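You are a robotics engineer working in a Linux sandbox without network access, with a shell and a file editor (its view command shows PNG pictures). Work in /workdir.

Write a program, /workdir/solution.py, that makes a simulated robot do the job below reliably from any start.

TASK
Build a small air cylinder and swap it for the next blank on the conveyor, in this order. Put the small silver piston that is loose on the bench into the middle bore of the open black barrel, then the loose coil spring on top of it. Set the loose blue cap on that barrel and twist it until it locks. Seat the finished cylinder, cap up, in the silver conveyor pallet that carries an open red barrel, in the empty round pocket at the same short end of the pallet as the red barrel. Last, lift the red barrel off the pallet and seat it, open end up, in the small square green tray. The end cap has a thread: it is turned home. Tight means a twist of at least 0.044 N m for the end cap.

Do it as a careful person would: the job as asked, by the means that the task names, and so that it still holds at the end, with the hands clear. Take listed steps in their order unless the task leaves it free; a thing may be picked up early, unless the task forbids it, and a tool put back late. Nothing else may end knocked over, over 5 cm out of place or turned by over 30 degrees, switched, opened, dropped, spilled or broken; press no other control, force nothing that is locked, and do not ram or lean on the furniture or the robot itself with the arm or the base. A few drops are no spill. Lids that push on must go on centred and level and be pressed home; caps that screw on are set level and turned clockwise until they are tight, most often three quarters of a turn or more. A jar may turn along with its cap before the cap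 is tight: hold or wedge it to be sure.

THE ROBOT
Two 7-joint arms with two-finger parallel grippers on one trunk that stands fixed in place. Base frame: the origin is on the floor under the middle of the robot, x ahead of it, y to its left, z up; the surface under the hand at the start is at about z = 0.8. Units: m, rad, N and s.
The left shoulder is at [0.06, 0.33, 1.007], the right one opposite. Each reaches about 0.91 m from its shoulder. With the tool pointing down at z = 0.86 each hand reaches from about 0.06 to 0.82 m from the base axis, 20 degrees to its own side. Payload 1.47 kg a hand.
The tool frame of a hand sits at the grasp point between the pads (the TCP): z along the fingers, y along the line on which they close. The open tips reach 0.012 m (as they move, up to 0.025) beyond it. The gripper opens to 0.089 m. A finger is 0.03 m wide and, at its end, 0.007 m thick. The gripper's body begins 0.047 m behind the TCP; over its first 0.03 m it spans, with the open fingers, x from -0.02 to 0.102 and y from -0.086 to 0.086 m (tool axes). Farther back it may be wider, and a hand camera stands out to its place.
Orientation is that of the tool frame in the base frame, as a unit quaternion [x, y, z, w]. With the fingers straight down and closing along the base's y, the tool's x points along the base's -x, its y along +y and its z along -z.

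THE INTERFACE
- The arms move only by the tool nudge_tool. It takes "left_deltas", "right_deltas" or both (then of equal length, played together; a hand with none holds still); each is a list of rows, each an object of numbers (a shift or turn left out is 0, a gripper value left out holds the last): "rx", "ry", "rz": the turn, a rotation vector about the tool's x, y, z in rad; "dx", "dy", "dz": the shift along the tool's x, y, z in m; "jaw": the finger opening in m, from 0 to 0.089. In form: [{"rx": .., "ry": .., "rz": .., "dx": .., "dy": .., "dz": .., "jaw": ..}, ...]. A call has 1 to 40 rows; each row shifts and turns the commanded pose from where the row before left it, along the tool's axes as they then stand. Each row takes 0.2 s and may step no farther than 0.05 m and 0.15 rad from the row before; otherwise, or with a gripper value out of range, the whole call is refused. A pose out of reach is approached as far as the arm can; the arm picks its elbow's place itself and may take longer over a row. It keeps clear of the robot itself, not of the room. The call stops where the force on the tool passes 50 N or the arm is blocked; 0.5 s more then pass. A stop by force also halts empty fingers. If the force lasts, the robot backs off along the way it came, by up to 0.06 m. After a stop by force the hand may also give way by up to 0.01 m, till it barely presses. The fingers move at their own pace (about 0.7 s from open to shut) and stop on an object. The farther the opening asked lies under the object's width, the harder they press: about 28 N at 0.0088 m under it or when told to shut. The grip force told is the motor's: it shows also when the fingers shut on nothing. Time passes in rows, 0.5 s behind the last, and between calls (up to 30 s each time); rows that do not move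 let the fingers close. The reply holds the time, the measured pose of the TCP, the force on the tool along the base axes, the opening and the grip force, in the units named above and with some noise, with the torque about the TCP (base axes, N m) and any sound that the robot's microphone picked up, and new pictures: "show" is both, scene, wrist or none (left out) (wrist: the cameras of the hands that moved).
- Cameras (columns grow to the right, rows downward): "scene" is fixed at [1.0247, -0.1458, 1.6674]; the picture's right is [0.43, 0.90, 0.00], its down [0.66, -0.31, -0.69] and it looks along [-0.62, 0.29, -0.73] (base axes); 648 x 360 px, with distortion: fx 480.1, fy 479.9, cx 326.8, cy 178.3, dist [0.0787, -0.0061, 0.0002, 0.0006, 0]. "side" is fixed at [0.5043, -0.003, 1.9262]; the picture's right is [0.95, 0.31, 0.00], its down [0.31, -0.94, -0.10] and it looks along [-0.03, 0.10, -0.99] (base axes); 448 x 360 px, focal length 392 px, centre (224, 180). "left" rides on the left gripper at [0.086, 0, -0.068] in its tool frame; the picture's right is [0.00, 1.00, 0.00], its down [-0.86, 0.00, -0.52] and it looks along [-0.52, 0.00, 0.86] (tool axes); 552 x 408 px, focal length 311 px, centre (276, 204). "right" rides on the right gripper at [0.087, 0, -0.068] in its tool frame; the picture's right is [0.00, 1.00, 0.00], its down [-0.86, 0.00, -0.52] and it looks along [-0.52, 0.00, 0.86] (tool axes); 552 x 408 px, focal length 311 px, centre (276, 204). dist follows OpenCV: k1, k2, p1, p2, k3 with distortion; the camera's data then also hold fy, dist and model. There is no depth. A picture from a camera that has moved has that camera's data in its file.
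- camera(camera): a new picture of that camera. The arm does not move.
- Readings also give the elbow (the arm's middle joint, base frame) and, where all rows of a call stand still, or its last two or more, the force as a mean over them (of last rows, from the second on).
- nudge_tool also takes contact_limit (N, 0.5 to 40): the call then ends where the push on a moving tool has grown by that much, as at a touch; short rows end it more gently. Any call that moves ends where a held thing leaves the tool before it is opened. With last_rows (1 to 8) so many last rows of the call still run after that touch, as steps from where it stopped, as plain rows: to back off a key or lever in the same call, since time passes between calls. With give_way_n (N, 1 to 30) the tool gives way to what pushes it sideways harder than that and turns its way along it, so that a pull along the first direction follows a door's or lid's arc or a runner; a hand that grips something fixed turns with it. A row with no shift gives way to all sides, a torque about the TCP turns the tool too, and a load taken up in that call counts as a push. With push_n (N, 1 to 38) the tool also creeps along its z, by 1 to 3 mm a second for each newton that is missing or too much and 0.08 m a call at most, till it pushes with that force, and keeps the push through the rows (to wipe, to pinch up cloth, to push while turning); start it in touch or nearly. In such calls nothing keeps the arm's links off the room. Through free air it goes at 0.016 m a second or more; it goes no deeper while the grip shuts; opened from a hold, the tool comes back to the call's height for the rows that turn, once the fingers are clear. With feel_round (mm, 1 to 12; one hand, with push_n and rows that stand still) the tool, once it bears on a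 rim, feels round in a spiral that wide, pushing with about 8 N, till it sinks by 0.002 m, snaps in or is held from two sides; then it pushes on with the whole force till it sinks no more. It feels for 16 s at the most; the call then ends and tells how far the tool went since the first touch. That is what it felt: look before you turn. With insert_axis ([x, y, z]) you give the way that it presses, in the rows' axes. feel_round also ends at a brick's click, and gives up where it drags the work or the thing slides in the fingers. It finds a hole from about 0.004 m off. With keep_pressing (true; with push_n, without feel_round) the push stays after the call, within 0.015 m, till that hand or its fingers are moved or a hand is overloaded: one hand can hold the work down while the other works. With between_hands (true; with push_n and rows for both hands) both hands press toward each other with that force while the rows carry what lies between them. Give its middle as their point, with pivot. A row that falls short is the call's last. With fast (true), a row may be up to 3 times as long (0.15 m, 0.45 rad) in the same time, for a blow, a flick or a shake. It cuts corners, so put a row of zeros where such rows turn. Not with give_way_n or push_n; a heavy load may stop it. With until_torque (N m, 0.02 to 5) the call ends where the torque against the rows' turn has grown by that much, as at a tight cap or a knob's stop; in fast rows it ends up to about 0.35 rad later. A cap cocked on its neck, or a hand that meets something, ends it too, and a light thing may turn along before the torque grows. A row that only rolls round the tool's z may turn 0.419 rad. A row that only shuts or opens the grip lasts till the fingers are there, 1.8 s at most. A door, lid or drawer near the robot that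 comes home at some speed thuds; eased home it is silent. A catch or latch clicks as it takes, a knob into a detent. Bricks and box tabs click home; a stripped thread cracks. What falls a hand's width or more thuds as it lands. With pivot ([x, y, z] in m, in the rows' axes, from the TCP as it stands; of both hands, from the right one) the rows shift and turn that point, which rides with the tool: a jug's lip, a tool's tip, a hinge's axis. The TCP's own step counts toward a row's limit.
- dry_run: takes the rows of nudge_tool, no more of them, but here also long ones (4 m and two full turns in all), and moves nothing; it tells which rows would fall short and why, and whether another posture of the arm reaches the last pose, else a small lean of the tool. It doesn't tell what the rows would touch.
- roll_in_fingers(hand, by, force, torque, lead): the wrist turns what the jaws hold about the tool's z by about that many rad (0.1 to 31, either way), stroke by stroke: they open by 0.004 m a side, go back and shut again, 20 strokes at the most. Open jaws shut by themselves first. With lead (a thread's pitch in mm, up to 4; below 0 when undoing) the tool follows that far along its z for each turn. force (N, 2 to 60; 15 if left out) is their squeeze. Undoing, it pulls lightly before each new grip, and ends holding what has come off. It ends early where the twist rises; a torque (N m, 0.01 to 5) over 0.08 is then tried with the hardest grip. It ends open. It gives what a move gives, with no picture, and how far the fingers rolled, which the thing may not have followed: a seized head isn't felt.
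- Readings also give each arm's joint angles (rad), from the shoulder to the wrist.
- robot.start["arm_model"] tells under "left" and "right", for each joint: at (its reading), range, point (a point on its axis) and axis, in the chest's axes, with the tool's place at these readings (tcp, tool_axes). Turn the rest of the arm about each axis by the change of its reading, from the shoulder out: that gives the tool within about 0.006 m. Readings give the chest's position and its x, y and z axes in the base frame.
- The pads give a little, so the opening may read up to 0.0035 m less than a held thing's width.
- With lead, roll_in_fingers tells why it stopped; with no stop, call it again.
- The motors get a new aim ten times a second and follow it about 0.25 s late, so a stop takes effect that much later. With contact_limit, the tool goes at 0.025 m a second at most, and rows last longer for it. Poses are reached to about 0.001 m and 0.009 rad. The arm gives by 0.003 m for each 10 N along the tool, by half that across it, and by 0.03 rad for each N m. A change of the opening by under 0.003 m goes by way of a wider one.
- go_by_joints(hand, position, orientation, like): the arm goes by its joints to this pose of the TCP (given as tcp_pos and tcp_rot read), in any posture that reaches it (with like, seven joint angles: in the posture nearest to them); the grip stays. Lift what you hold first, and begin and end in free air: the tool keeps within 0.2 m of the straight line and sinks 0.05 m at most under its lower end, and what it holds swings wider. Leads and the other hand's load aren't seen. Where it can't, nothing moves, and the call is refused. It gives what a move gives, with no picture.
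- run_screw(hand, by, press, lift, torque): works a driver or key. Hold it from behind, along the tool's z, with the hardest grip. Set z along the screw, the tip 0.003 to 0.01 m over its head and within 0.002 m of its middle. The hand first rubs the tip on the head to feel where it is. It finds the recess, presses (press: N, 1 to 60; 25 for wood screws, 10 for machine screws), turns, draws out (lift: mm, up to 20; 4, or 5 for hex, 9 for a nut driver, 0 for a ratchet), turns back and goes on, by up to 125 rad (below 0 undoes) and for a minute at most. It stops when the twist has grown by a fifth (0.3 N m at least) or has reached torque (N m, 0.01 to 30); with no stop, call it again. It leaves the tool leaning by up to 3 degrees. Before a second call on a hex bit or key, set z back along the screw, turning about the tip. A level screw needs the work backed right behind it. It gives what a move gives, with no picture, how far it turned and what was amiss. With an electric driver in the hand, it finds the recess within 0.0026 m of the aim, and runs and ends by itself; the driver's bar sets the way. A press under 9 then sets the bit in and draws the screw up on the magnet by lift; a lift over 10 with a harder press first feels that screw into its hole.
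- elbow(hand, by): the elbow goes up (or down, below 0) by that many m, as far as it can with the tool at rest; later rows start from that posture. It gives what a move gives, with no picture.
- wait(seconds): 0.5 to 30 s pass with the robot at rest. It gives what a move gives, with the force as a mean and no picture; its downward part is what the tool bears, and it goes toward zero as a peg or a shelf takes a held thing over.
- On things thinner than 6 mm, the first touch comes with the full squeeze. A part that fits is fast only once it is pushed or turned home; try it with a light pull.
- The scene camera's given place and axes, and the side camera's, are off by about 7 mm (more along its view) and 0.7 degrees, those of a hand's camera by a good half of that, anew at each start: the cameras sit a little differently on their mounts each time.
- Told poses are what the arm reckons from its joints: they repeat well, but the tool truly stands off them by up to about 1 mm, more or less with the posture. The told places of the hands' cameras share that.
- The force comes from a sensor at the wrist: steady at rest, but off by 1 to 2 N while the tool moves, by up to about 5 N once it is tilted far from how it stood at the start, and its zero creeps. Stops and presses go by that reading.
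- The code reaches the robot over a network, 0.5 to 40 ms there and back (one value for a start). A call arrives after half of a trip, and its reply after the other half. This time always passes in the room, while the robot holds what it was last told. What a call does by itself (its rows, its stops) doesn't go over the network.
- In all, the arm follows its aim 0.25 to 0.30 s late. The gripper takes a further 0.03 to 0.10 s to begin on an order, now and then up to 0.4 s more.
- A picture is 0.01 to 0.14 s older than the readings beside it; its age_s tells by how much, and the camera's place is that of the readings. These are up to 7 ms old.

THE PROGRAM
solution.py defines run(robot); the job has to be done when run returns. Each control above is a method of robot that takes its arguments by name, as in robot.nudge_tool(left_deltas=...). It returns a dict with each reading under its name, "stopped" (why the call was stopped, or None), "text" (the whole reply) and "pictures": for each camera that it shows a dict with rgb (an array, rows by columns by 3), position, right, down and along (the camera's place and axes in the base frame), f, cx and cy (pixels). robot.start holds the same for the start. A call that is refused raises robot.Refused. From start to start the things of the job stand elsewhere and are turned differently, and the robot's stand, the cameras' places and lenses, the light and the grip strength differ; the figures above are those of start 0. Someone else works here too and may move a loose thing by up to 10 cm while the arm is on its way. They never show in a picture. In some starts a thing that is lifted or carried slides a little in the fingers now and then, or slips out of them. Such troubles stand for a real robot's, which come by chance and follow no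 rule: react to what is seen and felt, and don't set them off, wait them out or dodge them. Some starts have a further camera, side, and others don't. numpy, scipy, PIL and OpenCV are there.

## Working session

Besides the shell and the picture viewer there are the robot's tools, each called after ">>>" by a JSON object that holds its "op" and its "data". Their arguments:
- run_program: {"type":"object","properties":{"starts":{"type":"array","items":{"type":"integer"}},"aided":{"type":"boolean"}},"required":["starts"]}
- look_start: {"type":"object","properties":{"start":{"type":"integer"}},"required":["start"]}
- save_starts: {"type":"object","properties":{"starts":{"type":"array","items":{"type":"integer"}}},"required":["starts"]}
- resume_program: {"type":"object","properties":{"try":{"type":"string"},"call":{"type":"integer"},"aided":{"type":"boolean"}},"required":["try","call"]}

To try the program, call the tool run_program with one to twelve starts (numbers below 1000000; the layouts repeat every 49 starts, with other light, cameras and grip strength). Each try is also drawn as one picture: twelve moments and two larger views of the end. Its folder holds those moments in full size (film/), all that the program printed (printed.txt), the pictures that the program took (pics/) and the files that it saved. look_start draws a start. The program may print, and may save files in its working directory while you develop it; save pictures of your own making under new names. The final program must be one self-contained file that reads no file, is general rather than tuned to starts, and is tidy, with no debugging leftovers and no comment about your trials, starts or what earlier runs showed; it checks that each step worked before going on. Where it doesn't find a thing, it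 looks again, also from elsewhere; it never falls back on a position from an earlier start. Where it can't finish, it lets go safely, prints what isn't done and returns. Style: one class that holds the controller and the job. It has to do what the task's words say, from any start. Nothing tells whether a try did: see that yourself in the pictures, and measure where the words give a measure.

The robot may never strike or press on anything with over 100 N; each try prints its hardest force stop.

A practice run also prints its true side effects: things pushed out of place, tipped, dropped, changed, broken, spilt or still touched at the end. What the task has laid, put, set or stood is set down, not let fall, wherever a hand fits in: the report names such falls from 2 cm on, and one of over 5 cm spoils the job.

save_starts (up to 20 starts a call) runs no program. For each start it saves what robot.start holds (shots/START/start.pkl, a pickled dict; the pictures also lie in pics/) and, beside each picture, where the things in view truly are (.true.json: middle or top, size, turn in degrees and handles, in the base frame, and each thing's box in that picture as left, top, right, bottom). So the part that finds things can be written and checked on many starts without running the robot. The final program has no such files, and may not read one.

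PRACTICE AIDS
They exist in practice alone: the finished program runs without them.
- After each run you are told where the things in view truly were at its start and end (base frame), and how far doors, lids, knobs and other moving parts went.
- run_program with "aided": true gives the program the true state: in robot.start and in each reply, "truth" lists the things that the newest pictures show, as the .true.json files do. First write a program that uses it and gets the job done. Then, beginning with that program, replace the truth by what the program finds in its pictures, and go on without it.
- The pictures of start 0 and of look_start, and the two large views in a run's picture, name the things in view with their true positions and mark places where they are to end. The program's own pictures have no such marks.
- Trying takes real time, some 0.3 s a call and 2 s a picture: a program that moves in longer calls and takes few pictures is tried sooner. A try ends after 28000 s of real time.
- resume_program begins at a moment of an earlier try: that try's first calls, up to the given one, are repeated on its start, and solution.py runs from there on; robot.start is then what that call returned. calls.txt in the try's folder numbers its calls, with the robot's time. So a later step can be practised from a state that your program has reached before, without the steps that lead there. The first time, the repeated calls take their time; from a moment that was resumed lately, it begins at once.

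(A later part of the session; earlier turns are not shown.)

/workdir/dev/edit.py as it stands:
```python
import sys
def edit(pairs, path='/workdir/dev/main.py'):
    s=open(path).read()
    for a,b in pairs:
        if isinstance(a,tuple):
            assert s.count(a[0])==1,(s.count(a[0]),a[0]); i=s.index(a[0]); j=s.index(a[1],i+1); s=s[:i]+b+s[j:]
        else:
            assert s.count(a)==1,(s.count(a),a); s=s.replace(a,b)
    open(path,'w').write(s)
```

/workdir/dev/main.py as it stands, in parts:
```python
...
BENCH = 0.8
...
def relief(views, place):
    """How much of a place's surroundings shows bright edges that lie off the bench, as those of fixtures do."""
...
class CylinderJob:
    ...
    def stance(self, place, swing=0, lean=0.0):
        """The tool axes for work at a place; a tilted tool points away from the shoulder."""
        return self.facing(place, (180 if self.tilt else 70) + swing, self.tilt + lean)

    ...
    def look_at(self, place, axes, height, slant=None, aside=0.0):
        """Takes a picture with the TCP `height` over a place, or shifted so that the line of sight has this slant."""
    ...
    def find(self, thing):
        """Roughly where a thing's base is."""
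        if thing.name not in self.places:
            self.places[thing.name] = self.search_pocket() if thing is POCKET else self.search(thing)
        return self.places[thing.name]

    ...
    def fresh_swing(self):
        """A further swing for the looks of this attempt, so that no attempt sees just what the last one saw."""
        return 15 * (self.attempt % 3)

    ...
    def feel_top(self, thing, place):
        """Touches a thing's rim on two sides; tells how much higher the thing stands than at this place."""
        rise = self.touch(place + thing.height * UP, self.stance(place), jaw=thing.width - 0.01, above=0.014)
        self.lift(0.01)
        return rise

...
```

>>> {"op": "run_program", "data": {"starts": [53,64,65,66,67,68,69,70,71,72,73,74], "aided": true}}

```text
start 53: the program ran to its end; ended at 479 s after 315 calls; force stops 0; side effects: none; picture: runs/037_start53/film.png
truly, at the start (base frame, m): small piston middle [0.259, -0.201, 0.811], turned 147.0 degrees; barrel black top [0.498, -0.182, 0.802], turned -115.0 degrees; coil spring middle [0.319, -0.31, 0.808], turned 136.0 degrees; narrow-bore barrel middle [0.498, -0.182, 0.812], turned -78.0 degrees; pallet 07 front left pocket top [0.711, 0.274, 0.965], turned -90.0 degrees; wide-bore barrel middle [0.711, 0.208, 0.977], turned -80.0 degrees; green sample tray top [0.571, -0.031, 0.804], turned -177.0 degrees; end cap middle [0.347, -0.2, 0.804], turned -90.0 degrees
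truly, at the end (base frame, m): small piston middle [0.711, 0.274, 0.978], turned -179.0 degrees; barrel black top [0.711, 0.274, 0.967], turned -78.0 degrees; coil spring middle [0.711, 0.275, 0.98], turned -171.0 degrees; narrow-bore barrel middle [0.711, 0.274, 0.977], turned -41.0 degrees; pallet 07 front left pocket top [0.711, 0.274, 0.965], turned -90.0 degrees; wide-bore barrel middle [0.572, -0.03, 0.816], turned -104.0 degrees; green sample tray top [0.571, -0.031, 0.804], turned -177.0 degrees; belt stop button middle [0.555, -0.493, 0.854], slid to -0.0 (shut 0.0, open 0.003); belt start button middle [0.555, -0.445, 0.854], slid to -0.0 (shut 0.0, open 0.003)
truly, parts that move: left data plug front screw turns from 0 (shut) to 720 (open) degrees: 0 at the start, 0 to 0 on the way, 0 at the end; right data plug front screw turns from 0 (shut) to 720 (open) degrees: 0 at the start, 0 to 0 on the way, 0 at the end; left data plug back screw turns from 0 (shut) to 720 (open) degrees: 0 at the start, 0 to 0 on the way, 0 at the end; belt start button slides from 0 (shut) to 3 (open) mm: -0 at the start, -0 to -0 on the way, -0 at the end; belt stop button slides from 0 (shut) to 3 (open) mm: -0 at the start, -0 to -0 on the way, -0 at the end; main switch turns from 0 (shut) to 90 (open) degrees: 90 at the start, 90 to 90 on the way, 90 at the end; cap feed button slides from 0 (shut) to 3 (open) mm: -0 at the start, -0 to -0 on the way, -0 at the end; spring feed button slides from 0 (shut) to 3 (open) mm: -0 at the start, -0 to -0 on the way, -0 at the end
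Trouble: that is the spring, not the piston.
The job is done.

start 64: the program ran to its end; ended at 521 s after 364 calls; force stops 0; side effects: none; picture: runs/037_start64/film.png
truly, at the start (base frame, m): small piston middle [0.489, -0.208, 0.811], turned -62.0 degrees; barrel black top [0.362, -0.083, 0.802], turned 114.0 degrees; coil spring middle [0.456, -0.017, 0.808], turned 127.0 degrees; narrow-bore barrel middle [0.362, -0.083, 0.812], turned 151.0 degrees; pallet 07 front left pocket top [0.711, 0.274, 0.965], turned -90.0 degrees; wide-bore barrel middle [0.711, 0.208, 0.977], turned -80.0 degrees; green sample tray top [0.518, 0.047, 0.804], turned 67.0 degrees
truly, at the end (base frame, m): small piston middle [0.712, 0.274, 0.978], turned -9.0 degrees; barrel black top [0.711, 0.274, 0.967], turned 156.0 degrees; narrow-bore barrel middle [0.711, 0.274, 0.977], turned -167.0 degrees; pallet 07 front left pocket top [0.711, 0.274, 0.965], turned -90.0 degrees; wide-bore barrel middle [0.518, 0.047, 0.816], turned -101.0 degrees; green sample tray top [0.518, 0.047, 0.804], turned 67.0 degrees
truly, parts that move: breaker box door turns from 0 (shut) to 100 (open) degrees: 0 at the start, 0 to 0 on the way, 0 at the end; left data plug front screw turns from 0 (shut) to 720 (open) degrees: 0 at the start, 0 to 0 on the way, 0 at the end; belt start button slides from 0 (shut) to 3 (open) mm: -0 at the start, -0 to -0 on the way, -0 at the end; belt stop button slides from 0 (shut) to 3 (open) mm: -0 at the start, -0 to -0 on the way, -0 at the end; main switch turns from 0 (shut) to 90 (open) degrees: 90 at the start, 90 to 90 on the way, 90 at the end; right data plug front screw turns from 0 (shut) to 720 (open) degrees: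 0 at the start, 0 to 0 on the way, 0 at the end; belt direction switch turns from 0 (shut) to 90 (open) degrees: 0 at the start, 0 to 0 on the way, 0 at the end; right data plug back screw turns from 0 (shut) to 720 (open) degrees: 0 at the start, 0 to 0 on the way, 0 at the end
Trouble: that is the spring, not the piston.
Trouble: the fingers missed the spring.
Trouble: the spring is not where it was seen.
The job is done.

start 65: the program ran to its end; ended at 403 s after 258 calls; force stops 0; side effects: none; picture: runs/037_start65/film.png
truly, at the start (base frame, m): small piston middle [0.312, 0.255, 0.811], turned 172.0 degrees; barrel black top [0.337, 0.32, 0.802], turned 56.0 degrees; coil spring middle [0.396, 0.293, 0.808], turned 5.0 degrees; narrow-bore barrel middle [0.337, 0.32, 0.812], turned 93.0 degrees; pallet 07 front left pocket top [0.344, 0.732, 0.965], turned -45.0 degrees; wide-bore barrel middle [0.391, 0.685, 0.977], turned -35.0 degrees; green sample tray top [0.392, 0.434, 0.804], turned 103.0 degrees; left data plug front screw middle [0.516, 0.531, 0.864], turned to 0.0 degrees (shut 0.0, open 720.0); workpiece pallet middle [0.407, 0.748, 0.951], turned -45.0 degrees; left data plug back screw middle [0.549, 0.565, 0.864], turned to 0.0 degrees (shut 0.0, open 720.0); left data plug middle [0.532, 0.548, 0.856], turned -45.0 degrees; relay module middle [0.493, 0.426, 0.821], turned -33.0 degrees; green sample tray middle [0.392, 0.434, 0.805], turned 103.0 degrees; end cap middle [0.426, 0.253, 0.804], turned -45.0 degrees
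truly, at the end (base frame, m): small piston middle [0.344, 0.732, 0.978], turned -125.0 degrees; barrel black top [0.344, 0.732, 0.967], turned 107.0 degrees; narrow-bore barrel middle [0.344, 0.732, 0.977], turned 144.0 degrees; pallet 07 front left pocket top [0.344, 0.732, 0.965], turned -45.0 degrees; wide-bore barrel middle [0.391, 0.434, 0.816], turned -64.0 degrees; green sample tray top [0.392, 0.434, 0.804], turned 103.0 degrees; end cap middle [0.344, 0.732, 0.99], turned 20.0 degrees; workpiece pallet middle [0.407, 0.747, 0.951], turned -45.0 degrees; left data plug front screw middle [0.516, 0.531, 0.864], turned to 0.0 degrees (shut 0.0, open 720.0); left data plug back screw middle [0.549, 0.565, 0.864], turned to 0.0 degrees (shut 0.0, open 720.0); left data plug middle [0.532, 0.548, 0.856], turned -45.0 degrees; green sample tray middle [0.392, 0.434, 0.805], turned 103.0 degrees; relay module middle [0.493, 0.426, 0.821], turned -33.0 degrees
truly, parts that move: left data plug front screw turns from 0 (shut) to 720 (open) degrees: 0 at the start, 0 to 0 on the way, 0 at the end; left data plug back screw turns from 0 (shut) to 720 (open) degrees: 0 at the start, 0 to 0 on the way, 0 at the end; breaker box door turns from 0 (shut) to 100 (open) degrees: 0 at the start, 0 to 0 on the way, 0 at the end; belt start button slides from 0 (shut) to 3 (open) mm: -0 at the start, -0 to -0 on the way, -0 at the end; right data plug front screw turns from 0 (shut) to 720 (open) degrees: 0 at the start, 0 to 0 on the way, 0 at the end; main switch turns from 0 (shut) to 90 (open) degrees: 90 at the start, 90 to 90 on the way, 90 at the end; left clamp knob turns from 0 (shut) to 180 (open) degrees: 0 at the start, 0 to 0 on the way, 0 at the end; pallet stop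 slides from 0 (shut) to 28 (open) mm: -0 at the start, -0 to -0 on the way, -0 at the end
The job is done.

start 66: the program ran to its end; ended at 470 s after 291 calls; force stops 0; side effects: none; picture: runs/037_start66/film.png
truly, at the start (base frame, m): small piston middle [0.258, -0.13, 0.811], turned -31.0 degrees; barrel black top [0.31, 0.006, 0.802], turned 62.0 degrees; coil spring middle [0.486, -0.313, 0.808], turned 99.0 degrees; narrow-bore barrel middle [0.31, 0.006, 0.812], turned 99.0 degrees; pallet 07 front left pocket top [0.711, 0.274, 0.965], turned -90.0 degrees; wide-bore barrel middle [0.711, 0.208, 0.977], turned -80.0 degrees; green sample tray top [0.506, -0.187, 0.804], turned -47.0 degrees; end cap middle [0.43, -0.171, 0.804], turned -90.0 degrees; green sample tray middle [0.506, -0.187, 0.805], turned -47.0 degrees
truly, at the end (base frame, m): small piston middle [0.711, 0.274, 0.978], turned 12.0 degrees; barrel black top [0.71, 0.274, 0.967], turned 102.0 degrees; coil spring middle [0.711, 0.274, 0.98], turned -166.0 degrees; narrow-bore barrel middle [0.71, 0.274, 0.977], turned 139.0 degrees; pallet 07 front left pocket top [0.711, 0.274, 0.965], turned -90.0 degrees; wide-bore barrel middle [0.506, -0.187, 0.816], turned -118.0 degrees; green sample tray top [0.506, -0.187, 0.804], turned -47.0 degrees; cap feed button middle [0.555, -0.541, 0.854], slid to -0.0 (shut 0.0, open 0.003); spring feed button middle [0.555, -0.589, 0.854], slid to -0.0 (shut 0.0, open 0.003); belt stop button middle [0.555, -0.493, 0.854], slid to -0.0 (shut 0.0, open 0.003); belt start button middle [0.555, -0.445, 0.854], slid to -0.0 (shut 0.0, open 0.003)
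truly, parts that move: cap feed button slides from 0 (shut) to 3 (open) mm: -0 at the start, -0 to -0 on the way, -0 at the end; spring feed button slides from 0 (shut) to 3 (open) mm: -0 at the start, -0 to -0 on the way, -0 at the end; belt stop button slides from 0 (shut) to 3 (open) mm: -0 at the start, -0 to -0 on the way, -0 at the end; belt start button slides from 0 (shut) to 3 (open) mm: -0 at the start, -0 to -0 on the way, -0 at the end; circuit breaker turns from 0 (shut) to 50 (open) degrees: 50 at the start, 50 to 50 on the way, 50 at the end; breaker box door turns from 0 (shut) to 100 (open) degrees: 0 at the start, 0 to 0 on the way, 0 at the end; left data plug front screw turns from 0 (shut) to 720 (open) degrees: 0 at the start, 0 to 0 on the way, 0 at the end; left data plug back screw turns from 0 (shut) to 720 (open) degrees: 0 at the start, 0 to 0 on the way, 0 at the end
The job is done.

start 67: the program ran to its end; ended at 496 s after 332 calls; force stops 0; side effects: none; picture: runs/037_start67/film.png
truly, at the start (base frame, m): small piston middle [0.419, -0.297, 0.811], turned -18.0 degrees; barrel black top [0.503, -0.11, 0.802], turned 12.0 degrees; coil spring middle [0.453, -0.288, 0.808], turned 169.0 degrees; narrow-bore barrel middle [0.503, -0.11, 0.812], turned 49.0 degrees; pallet 07 front left pocket top [0.761, 0.224, 0.965], turned -90.0 degrees; wide-bore barrel middle [0.761, 0.158, 0.977], turned -80.0 degrees; green sample tray top [0.572, -0.006, 0.804], turned 56.0 degrees
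truly, at the end (base frame, m): small piston middle [0.762, 0.224, 0.978], turned 25.0 degrees; barrel black top [0.762, 0.225, 0.967], turned 45.0 degrees; narrow-bore barrel middle [0.762, 0.225, 0.977], turned 82.0 degrees; pallet 07 front left pocket top [0.761, 0.224, 0.965], turned -90.0 degrees; wide-bore barrel middle [0.572, -0.006, 0.816], turned -99.0 degrees; green sample tray top [0.572, -0.006, 0.804], turned 56.0 degrees; belt stop button middle [0.605, -0.543, 0.854], slid to -0.0 (shut 0.0, open 0.003); cap feed button middle [0.605, -0.591, 0.854], slid to -0.0 (shut 0.0, open 0.003)
truly, parts that move: left data plug back screw turns from 0 (shut) to 720 (open) degrees: 0 at the start, 0 to 0 on the way, 0 at the end; breaker box door turns from 0 (shut) to 100 (open) degrees: 0 at the start, 0 to 0 on the way, 0 at the end; belt start button slides from 0 (shut) to 3 (open) mm: -0 at the start, -0 to -0 on the way, -0 at the end; right data plug front screw turns from 0 (shut) to 720 (open) degrees: 0 at the start, 0 to 0 on the way, 0 at the end; main switch turns from 0 (shut) to 90 (open) degrees: 90 at the start, 90 to 90 on the way, 90 at the end; belt stop button slides from 0 (shut) to 3 (open) mm: -0 at the start, -0 to -0 on the way, -0 at the end; left data plug front screw turns from 0 (shut) to 720 (open) degrees: 0 at the start, 0 to 0 on the way, 0 at the end; cap feed button slides from 0 (shut) to 3 (open) mm: -0 at the start, -0 to -0 on the way, -0 at the end
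Trouble: that is the spring, not the piston.
The job is done.

start 68: the program ran to its end; ended at 431 s after 281 calls; force stops 0; side effects: none; picture: runs/037_start68/film.png
truly, at the start (base frame, m): small piston middle [0.322, -0.082, 0.811], turned 83.0 degrees; barrel black top [0.415, -0.123, 0.802], turned -82.0 degrees; coil spring middle [0.342, -0.246, 0.808], turned 110.0 degrees; narrow-bore barrel middle [0.415, -0.123, 0.812], turned -45.0 degrees; pallet 07 front left pocket top [0.711, 0.224, 0.965], turned -90.0 degrees; wide-bore barrel middle [0.711, 0.158, 0.977], turned -80.0 degrees; green sample tray top [0.581, -0.012, 0.804], turned -170.0 degrees
truly, at the end (base frame, m): small piston middle [0.712, 0.223, 0.978], turned 106.0 degrees; barrel black top [0.711, 0.223, 0.967], turned -45.0 degrees; coil spring middle [0.712, 0.223, 0.98], turned 168.0 degrees; narrow-bore barrel middle [0.711, 0.223, 0.977], turned -8.0 degrees; pallet 07 front left pocket top [0.711, 0.224, 0.965], turned -90.0 degrees; wide-bore barrel middle [0.581, -0.012, 0.816], turned -98.0 degrees; green sample tray top [0.581, -0.012, 0.804], turned -170.0 degrees
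truly, parts that move: left data plug front screw turns from 0 (shut) to 720 (open) degrees: 0 at the start, 0 to 0 on the way, 0 at the end; left data plug back screw turns from 0 (shut) to 720 (open) degrees: 0 at the start, 0 to 0 on the way, 0 at the end; breaker box door turns from 0 (shut) to 100 (open) degrees: 0 at the start, 0 to 0 on the way, 0 at the end; belt start button slides from 0 (shut) to 3 (open) mm: -0 at the start, -0 to -0 on the way, -0 at the end; main switch turns from 0 (shut) to 90 (open) degrees: 90 at the start, 90 to 90 on the way, 90 at the end; belt stop button slides from 0 (shut) to 3 (open) mm: -0 at the start, -0 to -0 on the way, -0 at the end; right data plug front screw turns from 0 (shut) to 720 (open) degrees: 0 at the start, 0 to 0 on the way, 0 at the end; pallet stop slides from 0 (shut) to 28 (open) mm: -0 at the start, -0 to -0 on the way, -0 at the end
The job is done.

start 69: the program ran to its end; ended at 440 s after 284 calls; force stops 0; side effects: none; picture: runs/037_start69/film.png
truly, at the start (base frame, m): small piston middle [0.46, -0.353, 0.811], turned -39.0 degrees; barrel black top [0.465, -0.181, 0.802], turned 26.0 degrees; coil spring middle [0.415, -0.414, 0.808], turned -149.0 degrees; narrow-bore barrel middle [0.465, -0.181, 0.812], turned 63.0 degrees; pallet 07 front left pocket top [0.711, 0.224, 0.965], turned -90.0 degrees; wide-bore barrel middle [0.711, 0.158, 0.977], turned -80.0 degrees; green sample tray top [0.556, -0.032, 0.804], turned -131.0 degrees; end cap middle [0.371, -0.25, 0.804], turned -90.0 degrees; relay module middle [0.541, -0.175, 0.821], turned -78.0 degrees
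truly, at the end (base frame, m): small piston middle [0.711, 0.224, 0.978], turned 32.0 degrees; barrel black top [0.711, 0.224, 0.967], turned 62.0 degrees; narrow-bore barrel middle [0.711, 0.224, 0.977], turned 99.0 degrees; pallet 07 front left pocket top [0.711, 0.224, 0.965], turned -90.0 degrees; wide-bore barrel middle [0.555, -0.032, 0.816], turned -102.0 degrees; green sample tray top [0.556, -0.032, 0.804], turned -131.0 degrees; belt stop button middle [0.555, -0.543, 0.854], slid to -0.0 (shut 0.0, open 0.003); belt start button middle [0.555, -0.495, 0.854], slid to -0.0 (shut 0.0, open 0.003)
truly, parts that move: left data plug front screw turns from 0 (shut) to 720 (open) degrees: 0 at the start, 0 to 0 on the way, 0 at the end; right data plug front screw turns from 0 (shut) to 720 (open) degrees: 0 at the start, 0 to 0 on the way, 0 at the end; belt start button slides from 0 (shut) to 3 (open) mm: -0 at the start, -0 to -0 on the way, -0 at the end; main switch turns from 0 (shut) to 90 (open) degrees: 90 at the start, 90 to 90 on the way, 90 at the end; belt stop button slides from 0 (shut) to 3 (open) mm: -0 at the start, -0 to -0 on the way, -0 at the end; right data plug back screw turns from 0 (shut) to 720 (open) degrees: 0 at the start, 0 to 0 on the way, 0 at the end; belt direction switch turns from 0 (shut) to 90 (open) degrees: 0 at the start, 0 to 0 on the way, 0 at the end; cap feed button slides from 0 (shut) to 3 (open) mm: -0 at the start, -0 to -0 on the way, -0 at the end
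The job is done.

start 70: the program ran to its end; ended at 552 s after 388 calls; force stops 0; side effects: none; picture: runs/037_start70/film.png
truly, at the start (base frame, m): small piston middle [0.449, 0.196, 0.811], turned -45.0 degrees; barrel black top [0.414, 0.272, 0.802], turned -47.0 degrees; coil spring middle [0.271, 0.206, 0.808], turned 27.0 degrees; narrow-bore barrel middle [0.414, 0.272, 0.812], turned -10.0 degrees; pallet 07 front left pocket top [0.344, 0.732, 0.965], turned -45.0 degrees; wide-bore barrel middle [0.391, 0.685, 0.977], turned -35.0 degrees; green sample tray top [0.463, 0.407, 0.804], turned -67.0 degrees; end cap middle [0.408, 0.125, 0.804], turned -45.0 degrees
truly, at the end (base frame, m): small piston middle [0.345, 0.732, 0.978], turned 19.0 degrees; barrel black top [0.344, 0.732, 0.967], turned 13.0 degrees; narrow-bore barrel middle [0.344, 0.732, 0.977], turned 50.0 degrees; pallet 07 front left pocket top [0.344, 0.732, 0.965], turned -45.0 degrees; wide-bore barrel middle [0.463, 0.406, 0.816], turned -71.0 degrees; green sample tray top [0.463, 0.407, 0.804], turned -67.0 degrees; end cap middle [0.344, 0.732, 0.99], turned 41.0 degrees; workpiece pallet middle [0.407, 0.748, 0.951], turned -45.0 degrees; left data plug front screw middle [0.516, 0.531, 0.864], turned to 0.0 degrees (shut 0.0, open 720.0); left data plug middle [0.532, 0.548, 0.856], turned -45.0 degrees
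truly, parts that move: circuit breaker turns from 0 (shut) to 50 (open) degrees: 50 at the start, 50 to 50 on the way, 50 at the end; belt start button slides from 0 (shut) to 3 (open) mm: -0 at the start, -0 to -0 on the way, -0 at the end; breaker box door turns from 0 (shut) to 100 (open) degrees: 0 at the start, 0 to 0 on the way, 0 at the end; left data plug front screw turns from 0 (shut) to 720 (open) degrees: 0 at the start, 0 to 0 on the way, 0 at the end; main switch turns from 0 (shut) to 90 (open) degrees: 90 at the start, 90 to 90 on the way, 90 at the end; belt stop button slides from 0 (shut) to 3 (open) mm: -0 at the start, -0 to -0 on the way, -0 at the end; left data plug back screw turns from 0 (shut) to 720 (open) degrees: 0 at the start, 0 to 0 on the way, 0 at the end; right data plug front screw turns from 0 (shut) to 720 (open) degrees: 0 at the start, 0 to 0 on the way, 0 at the end
Trouble: that is the spring, not the piston.
The job is done.

start 71: the program ran to its end; ended at 414 s after 269 calls; force stops 0; side effects: none; picture: runs/037_start71/film.png
truly, at the start (base frame, m): small piston middle [0.283, 0.029, 0.811], turned 119.0 degrees; barrel black top [0.394, -0.088, 0.802], turned 85.0 degrees; coil spring middle [0.373, -0.301, 0.808], turned 35.0 degrees; narrow-bore barrel middle [0.394, -0.088, 0.812], turned 122.0 degrees; pallet 07 front left pocket top [0.711, 0.274, 0.965], turned -90.0 degrees; wide-bore barrel middle [0.711, 0.208, 0.977], turned -80.0 degrees; green sample tray top [0.515, -0.088, 0.804], turned 78.0 degrees; end cap middle [0.461, -0.2, 0.804], turned -90.0 degrees; green sample tray middle [0.515, -0.088, 0.805], turned 78.0 degrees; left data plug front screw middle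 [0.69, 0.011, 0.864], turned to 0.0 degrees (shut 0.0, open 720.0)
truly, at the end (base frame, m): small piston middle [0.711, 0.274, 0.978], turned 148.0 degrees; barrel black top [0.711, 0.274, 0.967], turned 126.0 degrees; narrow-bore barrel middle [0.711, 0.274, 0.977], turned 163.0 degrees; pallet 07 front left pocket top [0.711, 0.274, 0.965], turned -90.0 degrees; wide-bore barrel middle [0.515, -0.087, 0.816], turned -112.0 degrees; green sample tray top [0.515, -0.088, 0.804], turned 78.0 degrees; cap feed button middle [0.555, -0.541, 0.854], slid to -0.0 (shut 0.0, open 0.003); belt stop button middle [0.555, -0.493, 0.854], slid to -0.0 (shut 0.0, open 0.003); belt start button middle [0.555, -0.445, 0.854], slid to -0.0 (shut 0.0, open 0.003)
truly, parts that move: left data plug front screw turns from 0 (shut) to 720 (open) degrees: 0 at the start, 0 to 0 on the way, 0 at the end; breaker box door turns from 0 (shut) to 100 (open) degrees: 0 at the start, 0 to 0 on the way, 0 at the end; circuit breaker turns from 0 (shut) to 50 (open) degrees: 50 at the start, 50 to 50 on the way, 50 at the end; belt start button slides from 0 (shut) to 3 (open) mm: -0 at the start, -0 to -0 on the way, -0 at the end; right data plug front screw turns from 0 (shut) to 720 (open) degrees: 0 at the start, 0 to 0 on the way, 0 at the end; main switch turns from 0 (shut) to 90 (open) degrees: 90 at the start, 90 to 90 on the way, 90 at the end; belt stop button slides from 0 (shut) to 3 (open) mm: -0 at the start, -0 to -0 on the way, -0 at the end; cap feed button slides from 0 (shut) to 3 (open) mm: -0 at the start, -0 to -0 on the way, -0 at the end
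The job is done.

start 72: the program ran to its end; ended at 535 s after 348 calls; force stops 0; side effects: none; picture: runs/037_start72/film.png
truly, at the start (base frame, m): small piston middle [0.388, -0.245, 0.811], turned 144.0 degrees; barrel black top [0.272, 0.023, 0.802], turned 55.0 degrees; coil spring middle [0.343, -0.056, 0.808], turned 100.0 degrees; narrow-bore barrel middle [0.272, 0.023, 0.812], turned 92.0 degrees; pallet 07 front left pocket top [0.711, 0.274, 0.965], turned -90.0 degrees; wide-bore barrel middle [0.711, 0.208, 0.977], turned -80.0 degrees; green sample tray top [0.528, -0.121, 0.804], turned 2.0 degrees; end cap middle [0.43, -0.11, 0.804], turned -90.0 degrees; green sample tray middle [0.528, -0.121, 0.805], turned 2.0 degrees
truly, at the end (base frame, m): barrel black top [0.711, 0.274, 0.967], turned 100.0 degrees; narrow-bore barrel middle [0.711, 0.274, 0.977], turned 137.0 degrees; pallet 07 front left pocket top [0.711, 0.274, 0.965], turned -90.0 degrees; wide-bore barrel middle [0.528, -0.122, 0.816], turned -113.0 degrees; green sample tray top [0.528, -0.122, 0.804], turned 2.0 degrees; cap feed button middle [0.555, -0.541, 0.854], slid to -0.0 (shut 0.0, open 0.003); spring feed button middle [0.555, -0.589, 0.854], slid to -0.0 (shut 0.0, open 0.003); belt stop button middle [0.555, -0.493, 0.854], slid to -0.0 (shut 0.0, open 0.003); belt start button middle [0.555, -0.445, 0.854], slid to -0.0 (shut 0.0, open 0.003)
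truly, parts that move: circuit breaker turns from 0 (shut) to 50 (open) degrees: 50 at the start, 50 to 50 on the way, 50 at the end; breaker box door turns from 0 (shut) to 100 (open) degrees: 0 at the start, 0 to 0 on the way, 0 at the end; left data plug front screw turns from 0 (shut) to 720 (open) degrees: 0 at the start, 0 to 0 on the way, 0 at the end; belt start button slides from 0 (shut) to 3 (open) mm: -0 at the start, -0 to -0 on the way, -0 at the end; right data plug front screw turns from 0 (shut) to 720 (open) degrees: 0 at the start, 0 to 0 on the way, 0 at the end; cap feed button slides from 0 (shut) to 3 (open) mm: -0 at the start, -0 to -0 on the way, -0 at the end; spring feed button slides from 0 (shut) to 3 (open) mm: -0 at the start, -0 to -0 on the way, -0 at the end; belt stop button slides from 0 (shut) to 3 (open) mm: -0 at the start, -0 to -0 on the way, -0 at the end
Trouble: that is the spring, not the piston.
Trouble: the piston is not where it was seen.
The job is done.

start 73: the program ran to its end; ended at 584 s after 385 calls; force stops 0; side effects: none; picture: runs/037_start73/film.png
truly, at the start (base frame, m): small piston middle [0.402, -0.303, 0.811], turned 92.0 degrees; barrel black top [0.376, -0.069, 0.802], turned -136.0 degrees; coil spring middle [0.42, -0.14, 0.808], turned 95.0 degrees; narrow-bore barrel middle [0.376, -0.069, 0.812], turned -99.0 degrees; pallet 07 front left pocket top [0.711, 0.274, 0.965], turned -90.0 degrees; wide-bore barrel middle [0.711, 0.208, 0.977], turned -80.0 degrees; green sample tray top [0.579, -0.148, 0.804], turned -61.0 degrees; end cap middle [0.324, -0.2, 0.804], turned -90.0 degrees; relay module middle [0.494, -0.125, 0.821], turned -78.0 degrees
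truly, at the end (base frame, m): barrel black top [0.711, 0.275, 0.967], turned -97.0 degrees; narrow-bore barrel middle [0.711, 0.275, 0.977], turned -60.0 degrees; pallet 07 front left pocket top [0.711, 0.274, 0.965], turned -90.0 degrees; wide-bore barrel middle [0.58, -0.148, 0.816], turned -112.0 degrees; green sample tray top [0.579, -0.148, 0.804], turned -61.0 degrees; cap feed button middle [0.555, -0.541, 0.854], slid to -0.0 (shut 0.0, open 0.003); spring feed button middle [0.555, -0.589, 0.854], slid to -0.0 (shut 0.0, open 0.003); belt stop button middle [0.555, -0.493, 0.854], slid to -0.0 (shut 0.0, open 0.003); belt start button middle [0.555, -0.445, 0.854], slid to -0.0 (shut 0.0, open 0.003)
truly, parts that move: left data plug front screw turns from 0 (shut) to 720 (open) degrees: 0 at the start, 0 to 0 on the way, 0 at the end; breaker box door turns from 0 (shut) to 100 (open) degrees: 0 at the start, 0 to 0 on the way, 0 at the end; belt start button slides from 0 (shut) to 3 (open) mm: -0 at the start, -0 to -0 on the way, -0 at the end; right data plug front screw turns from 0 (shut) to 720 (open) degrees: 0 at the start, 0 to 0 on the way, 0 at the end; main switch turns from 0 (shut) to 90 (open) degrees: 90 at the start, 90 to 90 on the way, 90 at the end; belt stop button slides from 0 (shut) to 3 (open) mm: -0 at the start, -0 to -0 on the way, -0 at the end; cap feed button slides from 0 (shut) to 3 (open) mm: -0 at the start, -0 to -0 on the way, -0 at the end; belt direction switch turns from 0 (shut) to 90 (open) degrees: 0 at the start, 0 to 0 on the way, 0 at the end
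Trouble: that is the spring, not the piston.
Trouble: the cap did not find the notches.
The job is done.

start 74: the program ran to its end; ended at 453 s after 295 calls; force stops 0; side effects: none; picture: runs/037_start74/film.png
truly, at the start (base frame, m): small piston middle [0.506, 0.023, 0.811], turned 1.0 degrees; barrel black top [0.308, 0.293, 0.802], turned 45.0 degrees; coil spring middle [0.31, 0.127, 0.808], turned 33.0 degrees; narrow-bore barrel middle [0.308, 0.293, 0.812], turned 82.0 degrees; pallet 07 front left pocket top [0.344, 0.732, 0.965], turned -45.0 degrees; wide-bore barrel middle [0.391, 0.685, 0.977], turned -35.0 degrees; green sample tray top [0.424, 0.426, 0.804], turned 135.0 degrees; end cap middle [0.431, 0.148, 0.804], turned -45.0 degrees; relay module middle [0.498, 0.321, 0.821], turned -33.0 degrees; green sample tray middle [0.424, 0.426, 0.805], turned 135.0 degrees; left data plug front screw middle [0.516, 0.531, 0.864], turned to 0.0 degrees (shut 0.0, open 720.0); left data plug middle [0.532, 0.548, 0.856], turned -45.0 degrees
truly, at the end (base frame, m): barrel black top [0.344, 0.733, 0.967], turned 103.0 degrees; narrow-bore barrel middle [0.344, 0.733, 0.977], turned 140.0 degrees; pallet 07 front left pocket top [0.344, 0.732, 0.965], turned -45.0 degrees; wide-bore barrel middle [0.424, 0.425, 0.816], turned -67.0 degrees; green sample tray top [0.424, 0.426, 0.804], turned 135.0 degrees; end cap middle [0.344, 0.733, 0.99], turned 10.0 degrees; workpiece pallet middle [0.407, 0.748, 0.951], turned -45.0 degrees; left data plug middle [0.532, 0.548, 0.856], turned -45.0 degrees; green sample tray middle [0.424, 0.426, 0.805], turned 135.0 degrees
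truly, parts that move: left data plug front screw turns from 0 (shut) to 720 (open) degrees: 0 at the start, 0 to 0 on the way, 0 at the end; circuit breaker turns from 0 (shut) to 50 (open) degrees: 50 at the start, 50 to 50 on the way, 50 at the end; breaker box door turns from 0 (shut) to 100 (open) degrees: 0 at the start, 0 to 0 on the way, 0 at the end; belt start button slides from 0 (shut) to 3 (open) mm: -0 at the start, -0 to -0 on the way, -0 at the end; right data plug front screw turns from 0 (shut) to 720 (open) degrees: 0 at the start, 0 to 0 on the way, 0 at the end; belt stop button slides from 0 (shut) to 3 (open) mm: -0 at the start, -0 to -0 on the way, -0 at the end; main switch turns from 0 (shut) to 90 (open) degrees: 90 at the start, 90 to 90 on the way, 90 at the end; cap feed button slides from 0 (shut) to 3 (open) mm: -0 at the start, -0 to -0 on the way, -0 at the end
Trouble: that is the spring, not the piston.
The job is done.
```

```bash
cd /workdir; cp dev/main.py dev/main_v8.py; python dev/brief.py 037 6 | cut -c1-400; grep -v "centred\| look " runs/037_start73/say.txt | awk '/PICKED cap/{f=1} f' | head -50 | cut -c1-170
```

```text
037_start53 58 pics mount:0.86,0.94 top:0.12,0.18,0.08,4.00,0.70,0.80,0.22,0.03,1.15,0.61,-0.4 way:0.30,0.34,0.31,0.05 piston:17.8 bore:1.29,0.93 spring:18.1 cap:24.9,25.2,22.0 twist:49.4,1.81 cylinder:164.9 red:4.1 LOW []
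037_start64 74 pics mount:0.90,0.97 top:0.22,-0.4,-0.4,3.60,0.40,0.70,0.42,0.39,1.45,0.77,-0.5 way:0.05,0.48,0.05,0.05,0.04,0.09 piston:18.3 bore:1.28,0.92 spring:18.6 cap:24.8,24.5,24.3,21.4 twist:47.8,1.65 cylinder:165.5 red:3.9 LOW []
      155.0 PRINT Trouble: the fingers missed the spring.
      176.9 PRINT Trouble: the spring is not where it was seen.
037_start65 45 pics mount:0.96 top:0.32,-0.2,-0.2,3.40,0.40,0.40,0.11,2.09,0.16,-1.4 way:0.06,0.04 piston:17.3 bore:1.26,0.94 spring:18.0 cap:24.7,24.3,21.3 twist:48.8,1.75 cylinder:165.2 red:3.8 LOW []
037_start66 52 pics mount:0.96,0.94 top:0.72,0.08,-0.6,-0.1,3.70,0.30,0.60,0.39,0.67,0.13,-0.6 way:1.0,0.33,0.07 piston:22.9,17.6 bore:1.26,0.99 spring:17.8 cap:24.9,21.6 twist:47.1,1.74 cylinder:167.7 red:6.4 LOW []
      452.2       NOW wide-bore barrel [0.506, -0.187, 0.818] tilt 4 was [0.506, -0.187, 0.843]
037_start67 59 pics mount:0.89,0.97 top:1.22,-1.4,-1.7,2.40,-0.5,-0.5,-0.7,1.57,1.76,0.79,0.00 way:0.38,0.83,0.35,0.06 piston:21.6,21.7,16.4 bore:1.28,0.90 spring:22.5,22.4,22.2,22.4,17.6 cap:23.9,23.5,23.1,20.3 twist:47.0,1.48 cylinder:168.3 red:3.8 LOW []
037_start68 52 pics mount:0.92,0.97 top:0.12,-0.0,-0.3,3.90,0.50,0.50,0.32,0.90,2.09,0.63,-0.5 way:0.10,0.34,0.07 piston:17.8 bore:1.26,0.88 spring:18.2 cap:24.3,21.9 twist:47.8,1.85 cylinder:165.5 red:3.8 LOW []
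037_start69 52 pics mount:0.90,0.97 top:0.72,0.08,-0.3,3.60,0.50,0.40,-0.1,0.28,1.65,0.03,-1.6 way:0.34,0.57,0.09 piston:17.6 bore:1.28,0.90 spring:18.1 cap:24.9,24.7,21.2 twist:47.6,0.77 cylinder:165.1 red:4.5 LOW []
037_start70 65 pics mount:0.92 top:0.12,-0.2,-0.1,3.70,0.60,0.50,-0.0,1.77,0.05,-1.4 way:0.09,0.09,0.08,0.09 piston:23.1,16.9 bore:1.26,0.88 spring:22.7,22.9,22.8,22.9,22.9,22.9,23.0,23.2,22.9,23.1,18.2 cap:24.8,24.6,21.8 twist:47.3,2.26 cylinder:171.9,171.9,169.0,171.7,172.0,165.2 red:4.0 LOW []
037_start71 53 pics mount:0.91,0.96 top:0.62,-0.3,-0.2,0.60,0.50,0.22,1.28,2.68,1.08,-0.4 way:0.11,0.32,0.11 piston:17.8 bore:1.25,0.75 spring:17.5 cap:23.0 twist:47.0,1.55 cylinder:171.9,165.0 red:3.7 LOW ['piston 0.31']
037_start72 72 pics mount:0.89,0.95 top:0.02,0.28,0.08,3.90,0.60,0.80,0.02,0.75,2.85,0.24,-2.1 way:0.45,0.60,0.99,0.47,0.53 piston:19.0 bore:1.26,0.78 spring:19.3 cap:25.0,21.9 twist:46.6,1.54 cylinder:166.5 red:4.7 LOW ['relief 0.067']
      98.5 PRINT Trouble: the piston is not where it was seen.
      508.6    SLIDE [ 0.2 -0.2 -3. ] true-believed [ 0.  -0.2  0.4] tilt 6
      516.7       NOW wide-bore barrel [0.527, -0.121, 0.818] tilt 5 was [0.527, -0.122, 0.842]
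037_start73 59 pics mount:0.92,0.96 top:0.12,-0.2,-0.1,3.80,3.90,0.60,0.70,0.12,1.19,1.89,0.92,0.25 way:0.06,0.68,0.05,0.04 piston:17.4 bore:1.30,0.82 spring:19.0 cap:24.7,24.5,24.6,24.6,24.7,24.3,24.3,24.7,24.8,24.7,24.9,24.8,25.0,24.8,24.8,21.8 twist:48.5,2.39 cylinder:165.2 red:3.8 LOW []
      331.9 PRINT Trouble: the cap did not find the notches.
037_start74 60 pics mount:0.97 top:0.42,-0.1,0.08,3.40,0.40,0.30,0.32,1.31,0.02,-1.0 way:1.0,0.50,1.0,0.08 piston:17.8 bore:1.28,0.94 spring:18.7 cap:24.8,21.3 twist:48.3,1.81 cylinder:165.4 red:4.0 LOW []
 214.2 PICKED cap call 154 right [0.3244, -0.201, 0.8359] F [0.2, 0.3, 0.2] jaw 0.04 24.3 
 220.6    PECK cap True z 24.7 drift [ 0.  -0.2] F [0.3, 0.3, 0.7] call 159
 224.9       NOW end cap [0.378, -0.069, 0.829] tilt 0 was [0.324, -0.2, 0.804]
 224.9    located cylinder [ 0.3792 -0.0692  0.8   ] [('cylinder', 1.0)] off [ 1.2 -1.2] tilt 0
 251.7    top 3.8081
 267.5    PECK cap True z 24.5 drift [0.1 0.1] F [0.1, 0.0, 0.7] call 187
 274.5    PECK cap True z 24.6 drift [0.2 0.2] F [-0.1, 0.2, 0.8] call 192
 280.4    PECK cap True z 24.6 drift [-0.   0.4] F [0.2, 0.2, 0.8] call 196
 288.6    PECK cap True z 24.7 drift [0.3 0.1] F [0.1, 0.1, 0.3] call 202
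 294.3    PECK cap True z 24.3 drift [0.6 0.3] F [0.0, 0.1, 0.8] call 206
 300.4    PECK cap True z 24.3 drift [-0.   0.3] F [0.3, 0.2, 0.3] call 210
 306.5    PECK cap True z 24.7 drift [0.2 0.3] F [0.2, 0.2, 0.8] call 214
 311.3    PECK cap True z 24.8 drift [-0.4 -0.8] F [0.2, 0.1, 0.5] call 217
 319.6    PECK cap True z 24.7 drift [0.2 0.4] F [0.2, 0.2, 0.9] call 223
 326.2    PECK cap True z 24.9 drift [0.1 0.6] F [0.4, -0.1, 0.8] call 228
 329.2    PECK cap True z 24.8 drift [0.1 0.3] F [0.2, 0.0, 0.8] call 230
 331.9 PRINT Trouble: the cap did not find the notches.
 334.0    located cylinder [ 0.3796 -0.0686  0.8   ] [('cylinder', 1.0)] off [ 0.6 -0.6] tilt 0
 360.1    top 3.9081
 373.4    PECK cap True z 25.0 drift [0.5 0.6] F [0.2, 0.3, 0.6] call 257
 378.1    PECK cap True z 24.8 drift [-0.1 -0.4] F [0.2, 0.1, 0.7] call 260
 383.8    PECK cap True z 24.8 drift [0.6 0.4] F [0.3, 0.2, 0.7] call 264
 391.4    PECK cap True z 21.8 drift [-0.  -0.2] F [0.2, 0.2, 0.6] call 269
 401.1    top 0.6081
 401.1 STEP call 274 right
 404.4       NOW end cap [0.378, -0.068, 0.825] tilt 0 was [0.378, -0.068, 0.829]
 404.4    located cylinder [ 0.3782 -0.0681  0.8   ] [('cylinder', 1.0)] off [ 0.2 -0.1] tilt 0
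 409.7    top 0.7081
 417.4    twist 48.5486 [ 0.3818 -0.0649  0.8541] [-0.05, 0.06, -0.01]
 419.6    twist 2.3986 [ 0.3845 -0.0631  0.8542] [-0.03, 0.05, 0.01]
 420.8 STEP call 284 right
 420.8    overview of [0.7266 0.2222 0.96  ] 60
 432.8       NOW small piston [0.384, -0.062, 0.813] tilt 0 was [0.378, -0.068, 0.813]
 432.8       NOW coil spring [0.384, -0.061, 0.815] tilt 0 was [0.378, -0.068, 0.815]
 432.8       NOW narrow-bore barrel [0.384, -0.062, 0.812] tilt 0 was [0.378, -0.068, 0.812]
 432.8    found red barrel [0.7089 0.2055 0.9595] off [-2.1 -2.5] tilt 0
 438.1       NOW end cap [0.384, -0.062, 0.825] tilt 0 was [0.378, -0.068, 0.825]
 446.3 mount [ -1.5   2.4   0.6 -12.   -1.2  -0.4] [ 0.3851 -0.0623  0.8   ] 0.9667
 453.3    top 0.1268
 466.6    top 1.1906
 467.3    located red barrel [0.7119 0.2081 0.9649] [('red barrel', 0.8), ('red barrel', 0.77)] off [0.9 0.1] tilt 0
 471.3    located pocket [0.7123 0.2747 0.9649] [('pocket', 0.81)] off [1.3 0.7] tilt None
 475.8    located cylinder [ 0.385  -0.0619  0.8   ] [('cylinder', 1.0)] off [1.  0.1] tilt 0
 484.1 PICKED cylinder call 326 left [0.383, -0.0596, 0.8579] F [-0.3, 0.8, -0.2] jaw 0.0396 25.7 
 489.6    SLIDE [0. 0. 0.] true-believed [-0.8  0.3 -0.7] tilt 0
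 495.4    PECK cylinder True z 165.2 drift [0.  0.3] F [-0.2, 0.3, 0.8] call 332
 495.4    SLIDE [0. 0. 0.] true-believed [-0.3  0.   0.3] tilt 0
 506.4    top 1.8954
 507.1    located cylinder [0.7127 0.2749 0.9648] [('cylinder', 1.0), ('cylinder', 1.0)] off [ 0.7 -0.1] tilt 0
 507.1 STEP call 342 left
```

```bash
cd /workdir; grep -v "centred" runs/037_start72/say.txt | awk '$1>30 && $1<175' | cut -c1-170
```

```text
  31.6    top 0.0283
  34.4 look 7 examine<locate<bring call 23
  34.4    located black barrel [0.2714 0.0233 0.8   ] [('black barrel', 0.99)] off [-0.6  0.3] tilt 0
  40.8 look 8 way_is_free<bring<load call 27
  40.8    way True 0.4515
  46.1 look 9 identify<locate<pick call 31
  51.0 look 10 identify<locate<pick call 35
  54.5 look 11 identify<locate<pick call 39
  57.4 look 12 identify<locate<pick call 41
  58.8 look 13 identify<locate<pick call 43
  58.8    located piston None [('relief', 0.0), ('piston', 0.26), ('spring', 0.43)]
  58.8 PRINT Trouble: that is the spring, not the piston.
  59.8    overview of [0.3566 0.1998 0.8   ] 60
  67.5 look 14 overview<search<use_hand_for call 48
  67.5    overview of [0.2746 0.1398 0.8   ] 60
  69.9 look 15 overview<search<use_hand_for call 50
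  69.9    overview of [0.3024 0.2105 0.8   ] 150
  74.1 look 16 overview<search<use_hand_for call 52
  74.1    overview of [0.35 0.   0.8 ] 60
  77.8 look 17 overview<search<use_hand_for call 54
  77.8    overview of [ 0.2327 -0.0474  0.8   ] 150
  81.5 look 18 overview<search<use_hand_for call 56
  81.5    found piston [ 0.2436 -0.0468  0.8   ] off [-144.4  198.2] tilt 0
  86.9 look 19 examine<locate<bring call 59
  86.9    located black barrel [0.2714 0.0232 0.8   ] [('black barrel', 0.98)] off [-0.6  0.2] tilt 0
  90.7 look 20 way_is_free<bring<load call 63
  90.7    way False 0.6006
  93.7 look 21 identify<locate<pick call 67
  98.5 look 22 identify<locate<pick call 71
  98.5    located piston None [('relief', 0.067)]
  98.5 PRINT Trouble: the piston is not where it was seen.
  98.5    overview of [ 0.2436 -0.0468  0.8   ] 60
 102.9 look 23 overview<search<use_hand_for call 74
 102.9    overview of [ 0.2223 -0.0672  0.8   ] 150
 107.0 look 24 overview<search<use_hand_for call 76
 107.0    overview of [ 0.2554 -0.2555  0.8   ] 60
 117.8 look 25 overview<search<use_hand_for call 80
 117.8    overview of [ 0.2298 -0.1318  0.8   ] 150
 122.0 look 26 overview<search<use_hand_for call 82
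 122.0    overview of [ 0.2436 -0.0468  0.8   ] 150
 124.2 look 27 overview<search<use_hand_for call 84
 124.2    overview of [ 0.3946 -0.2398  0.8   ] 60
 134.2 look 28 overview<search<use_hand_for call 88
 134.2    found piston [ 0.3867 -0.2456  0.8   ] off [-1.3 -0.6] tilt 0
 139.9 look 29 examine<locate<bring call 91
 139.9    located black barrel [0.2713 0.0233 0.8   ] [('black barrel', 0.99)] off [-0.7  0.3] tilt 0
 146.9 look 30 way_is_free<bring<load call 95
 146.9    way False 0.9943
 152.0 look 31 identify<locate<pick call 99
 157.0 look 32 identify<locate<pick call 103
 160.7 look 33 identify<locate<pick call 107
 163.7 look 34 identify<locate<pick call 109
 165.1 look 35 identify<locate<pick call 111
 165.1    located piston [ 0.3879 -0.2447  0.8   ] [('relief', 0.0), ('piston', 0.36), ('spring', 0.22)] off [-0.1  0.3] tilt 0
 165.1    roomiest 120 [0.21, 0.14, 0.08, 0.12, 0.19, 0.25]
```

```bash
cd /workdir/dev; cat > /tmp/e.py <<'EOF'
from edit import edit
edit([
("            rise = self.feel_top(thing, self.find(thing))\n", "            rise = min(self.feel_top(thing, self.find(thing)) for _ in range(2))\n"),
("        if rise > 0.0024:\n", "        if rise > 0.0021:\n"),
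("        if abs(rise) > 0.0024:\n", "        if abs(rise) > 0.0021:\n"),
("""        if relief([self.look_at(place, self.stance(place, swing), 0.24, slant=0.4) for swing in (0, 90)],
                  np.r_[place[:2], BENCH]) > 0.06:
            return None
""", """        views = [self.look_at(place, self.stance(place, swing + self.fresh_swing()), 0.24, 0.4) for swing in (0, 90)]
        if relief(views, np.r_[place[:2], BENCH]) > 0.06:
            return None
"""),
])
EOF
PYTHONPATH=. python /tmp/e.py; awk 'length>120' main.py; cp main.py ../solution.py; python -c "import ast;ast.parse(open('/workdir/solution.py').read())"; grep -n "#" main.py
```

```text
48:# Geometry
77:# Pictures
409:    # Moving
558:    # Looking
740:    # Handling
889:    # The job
```

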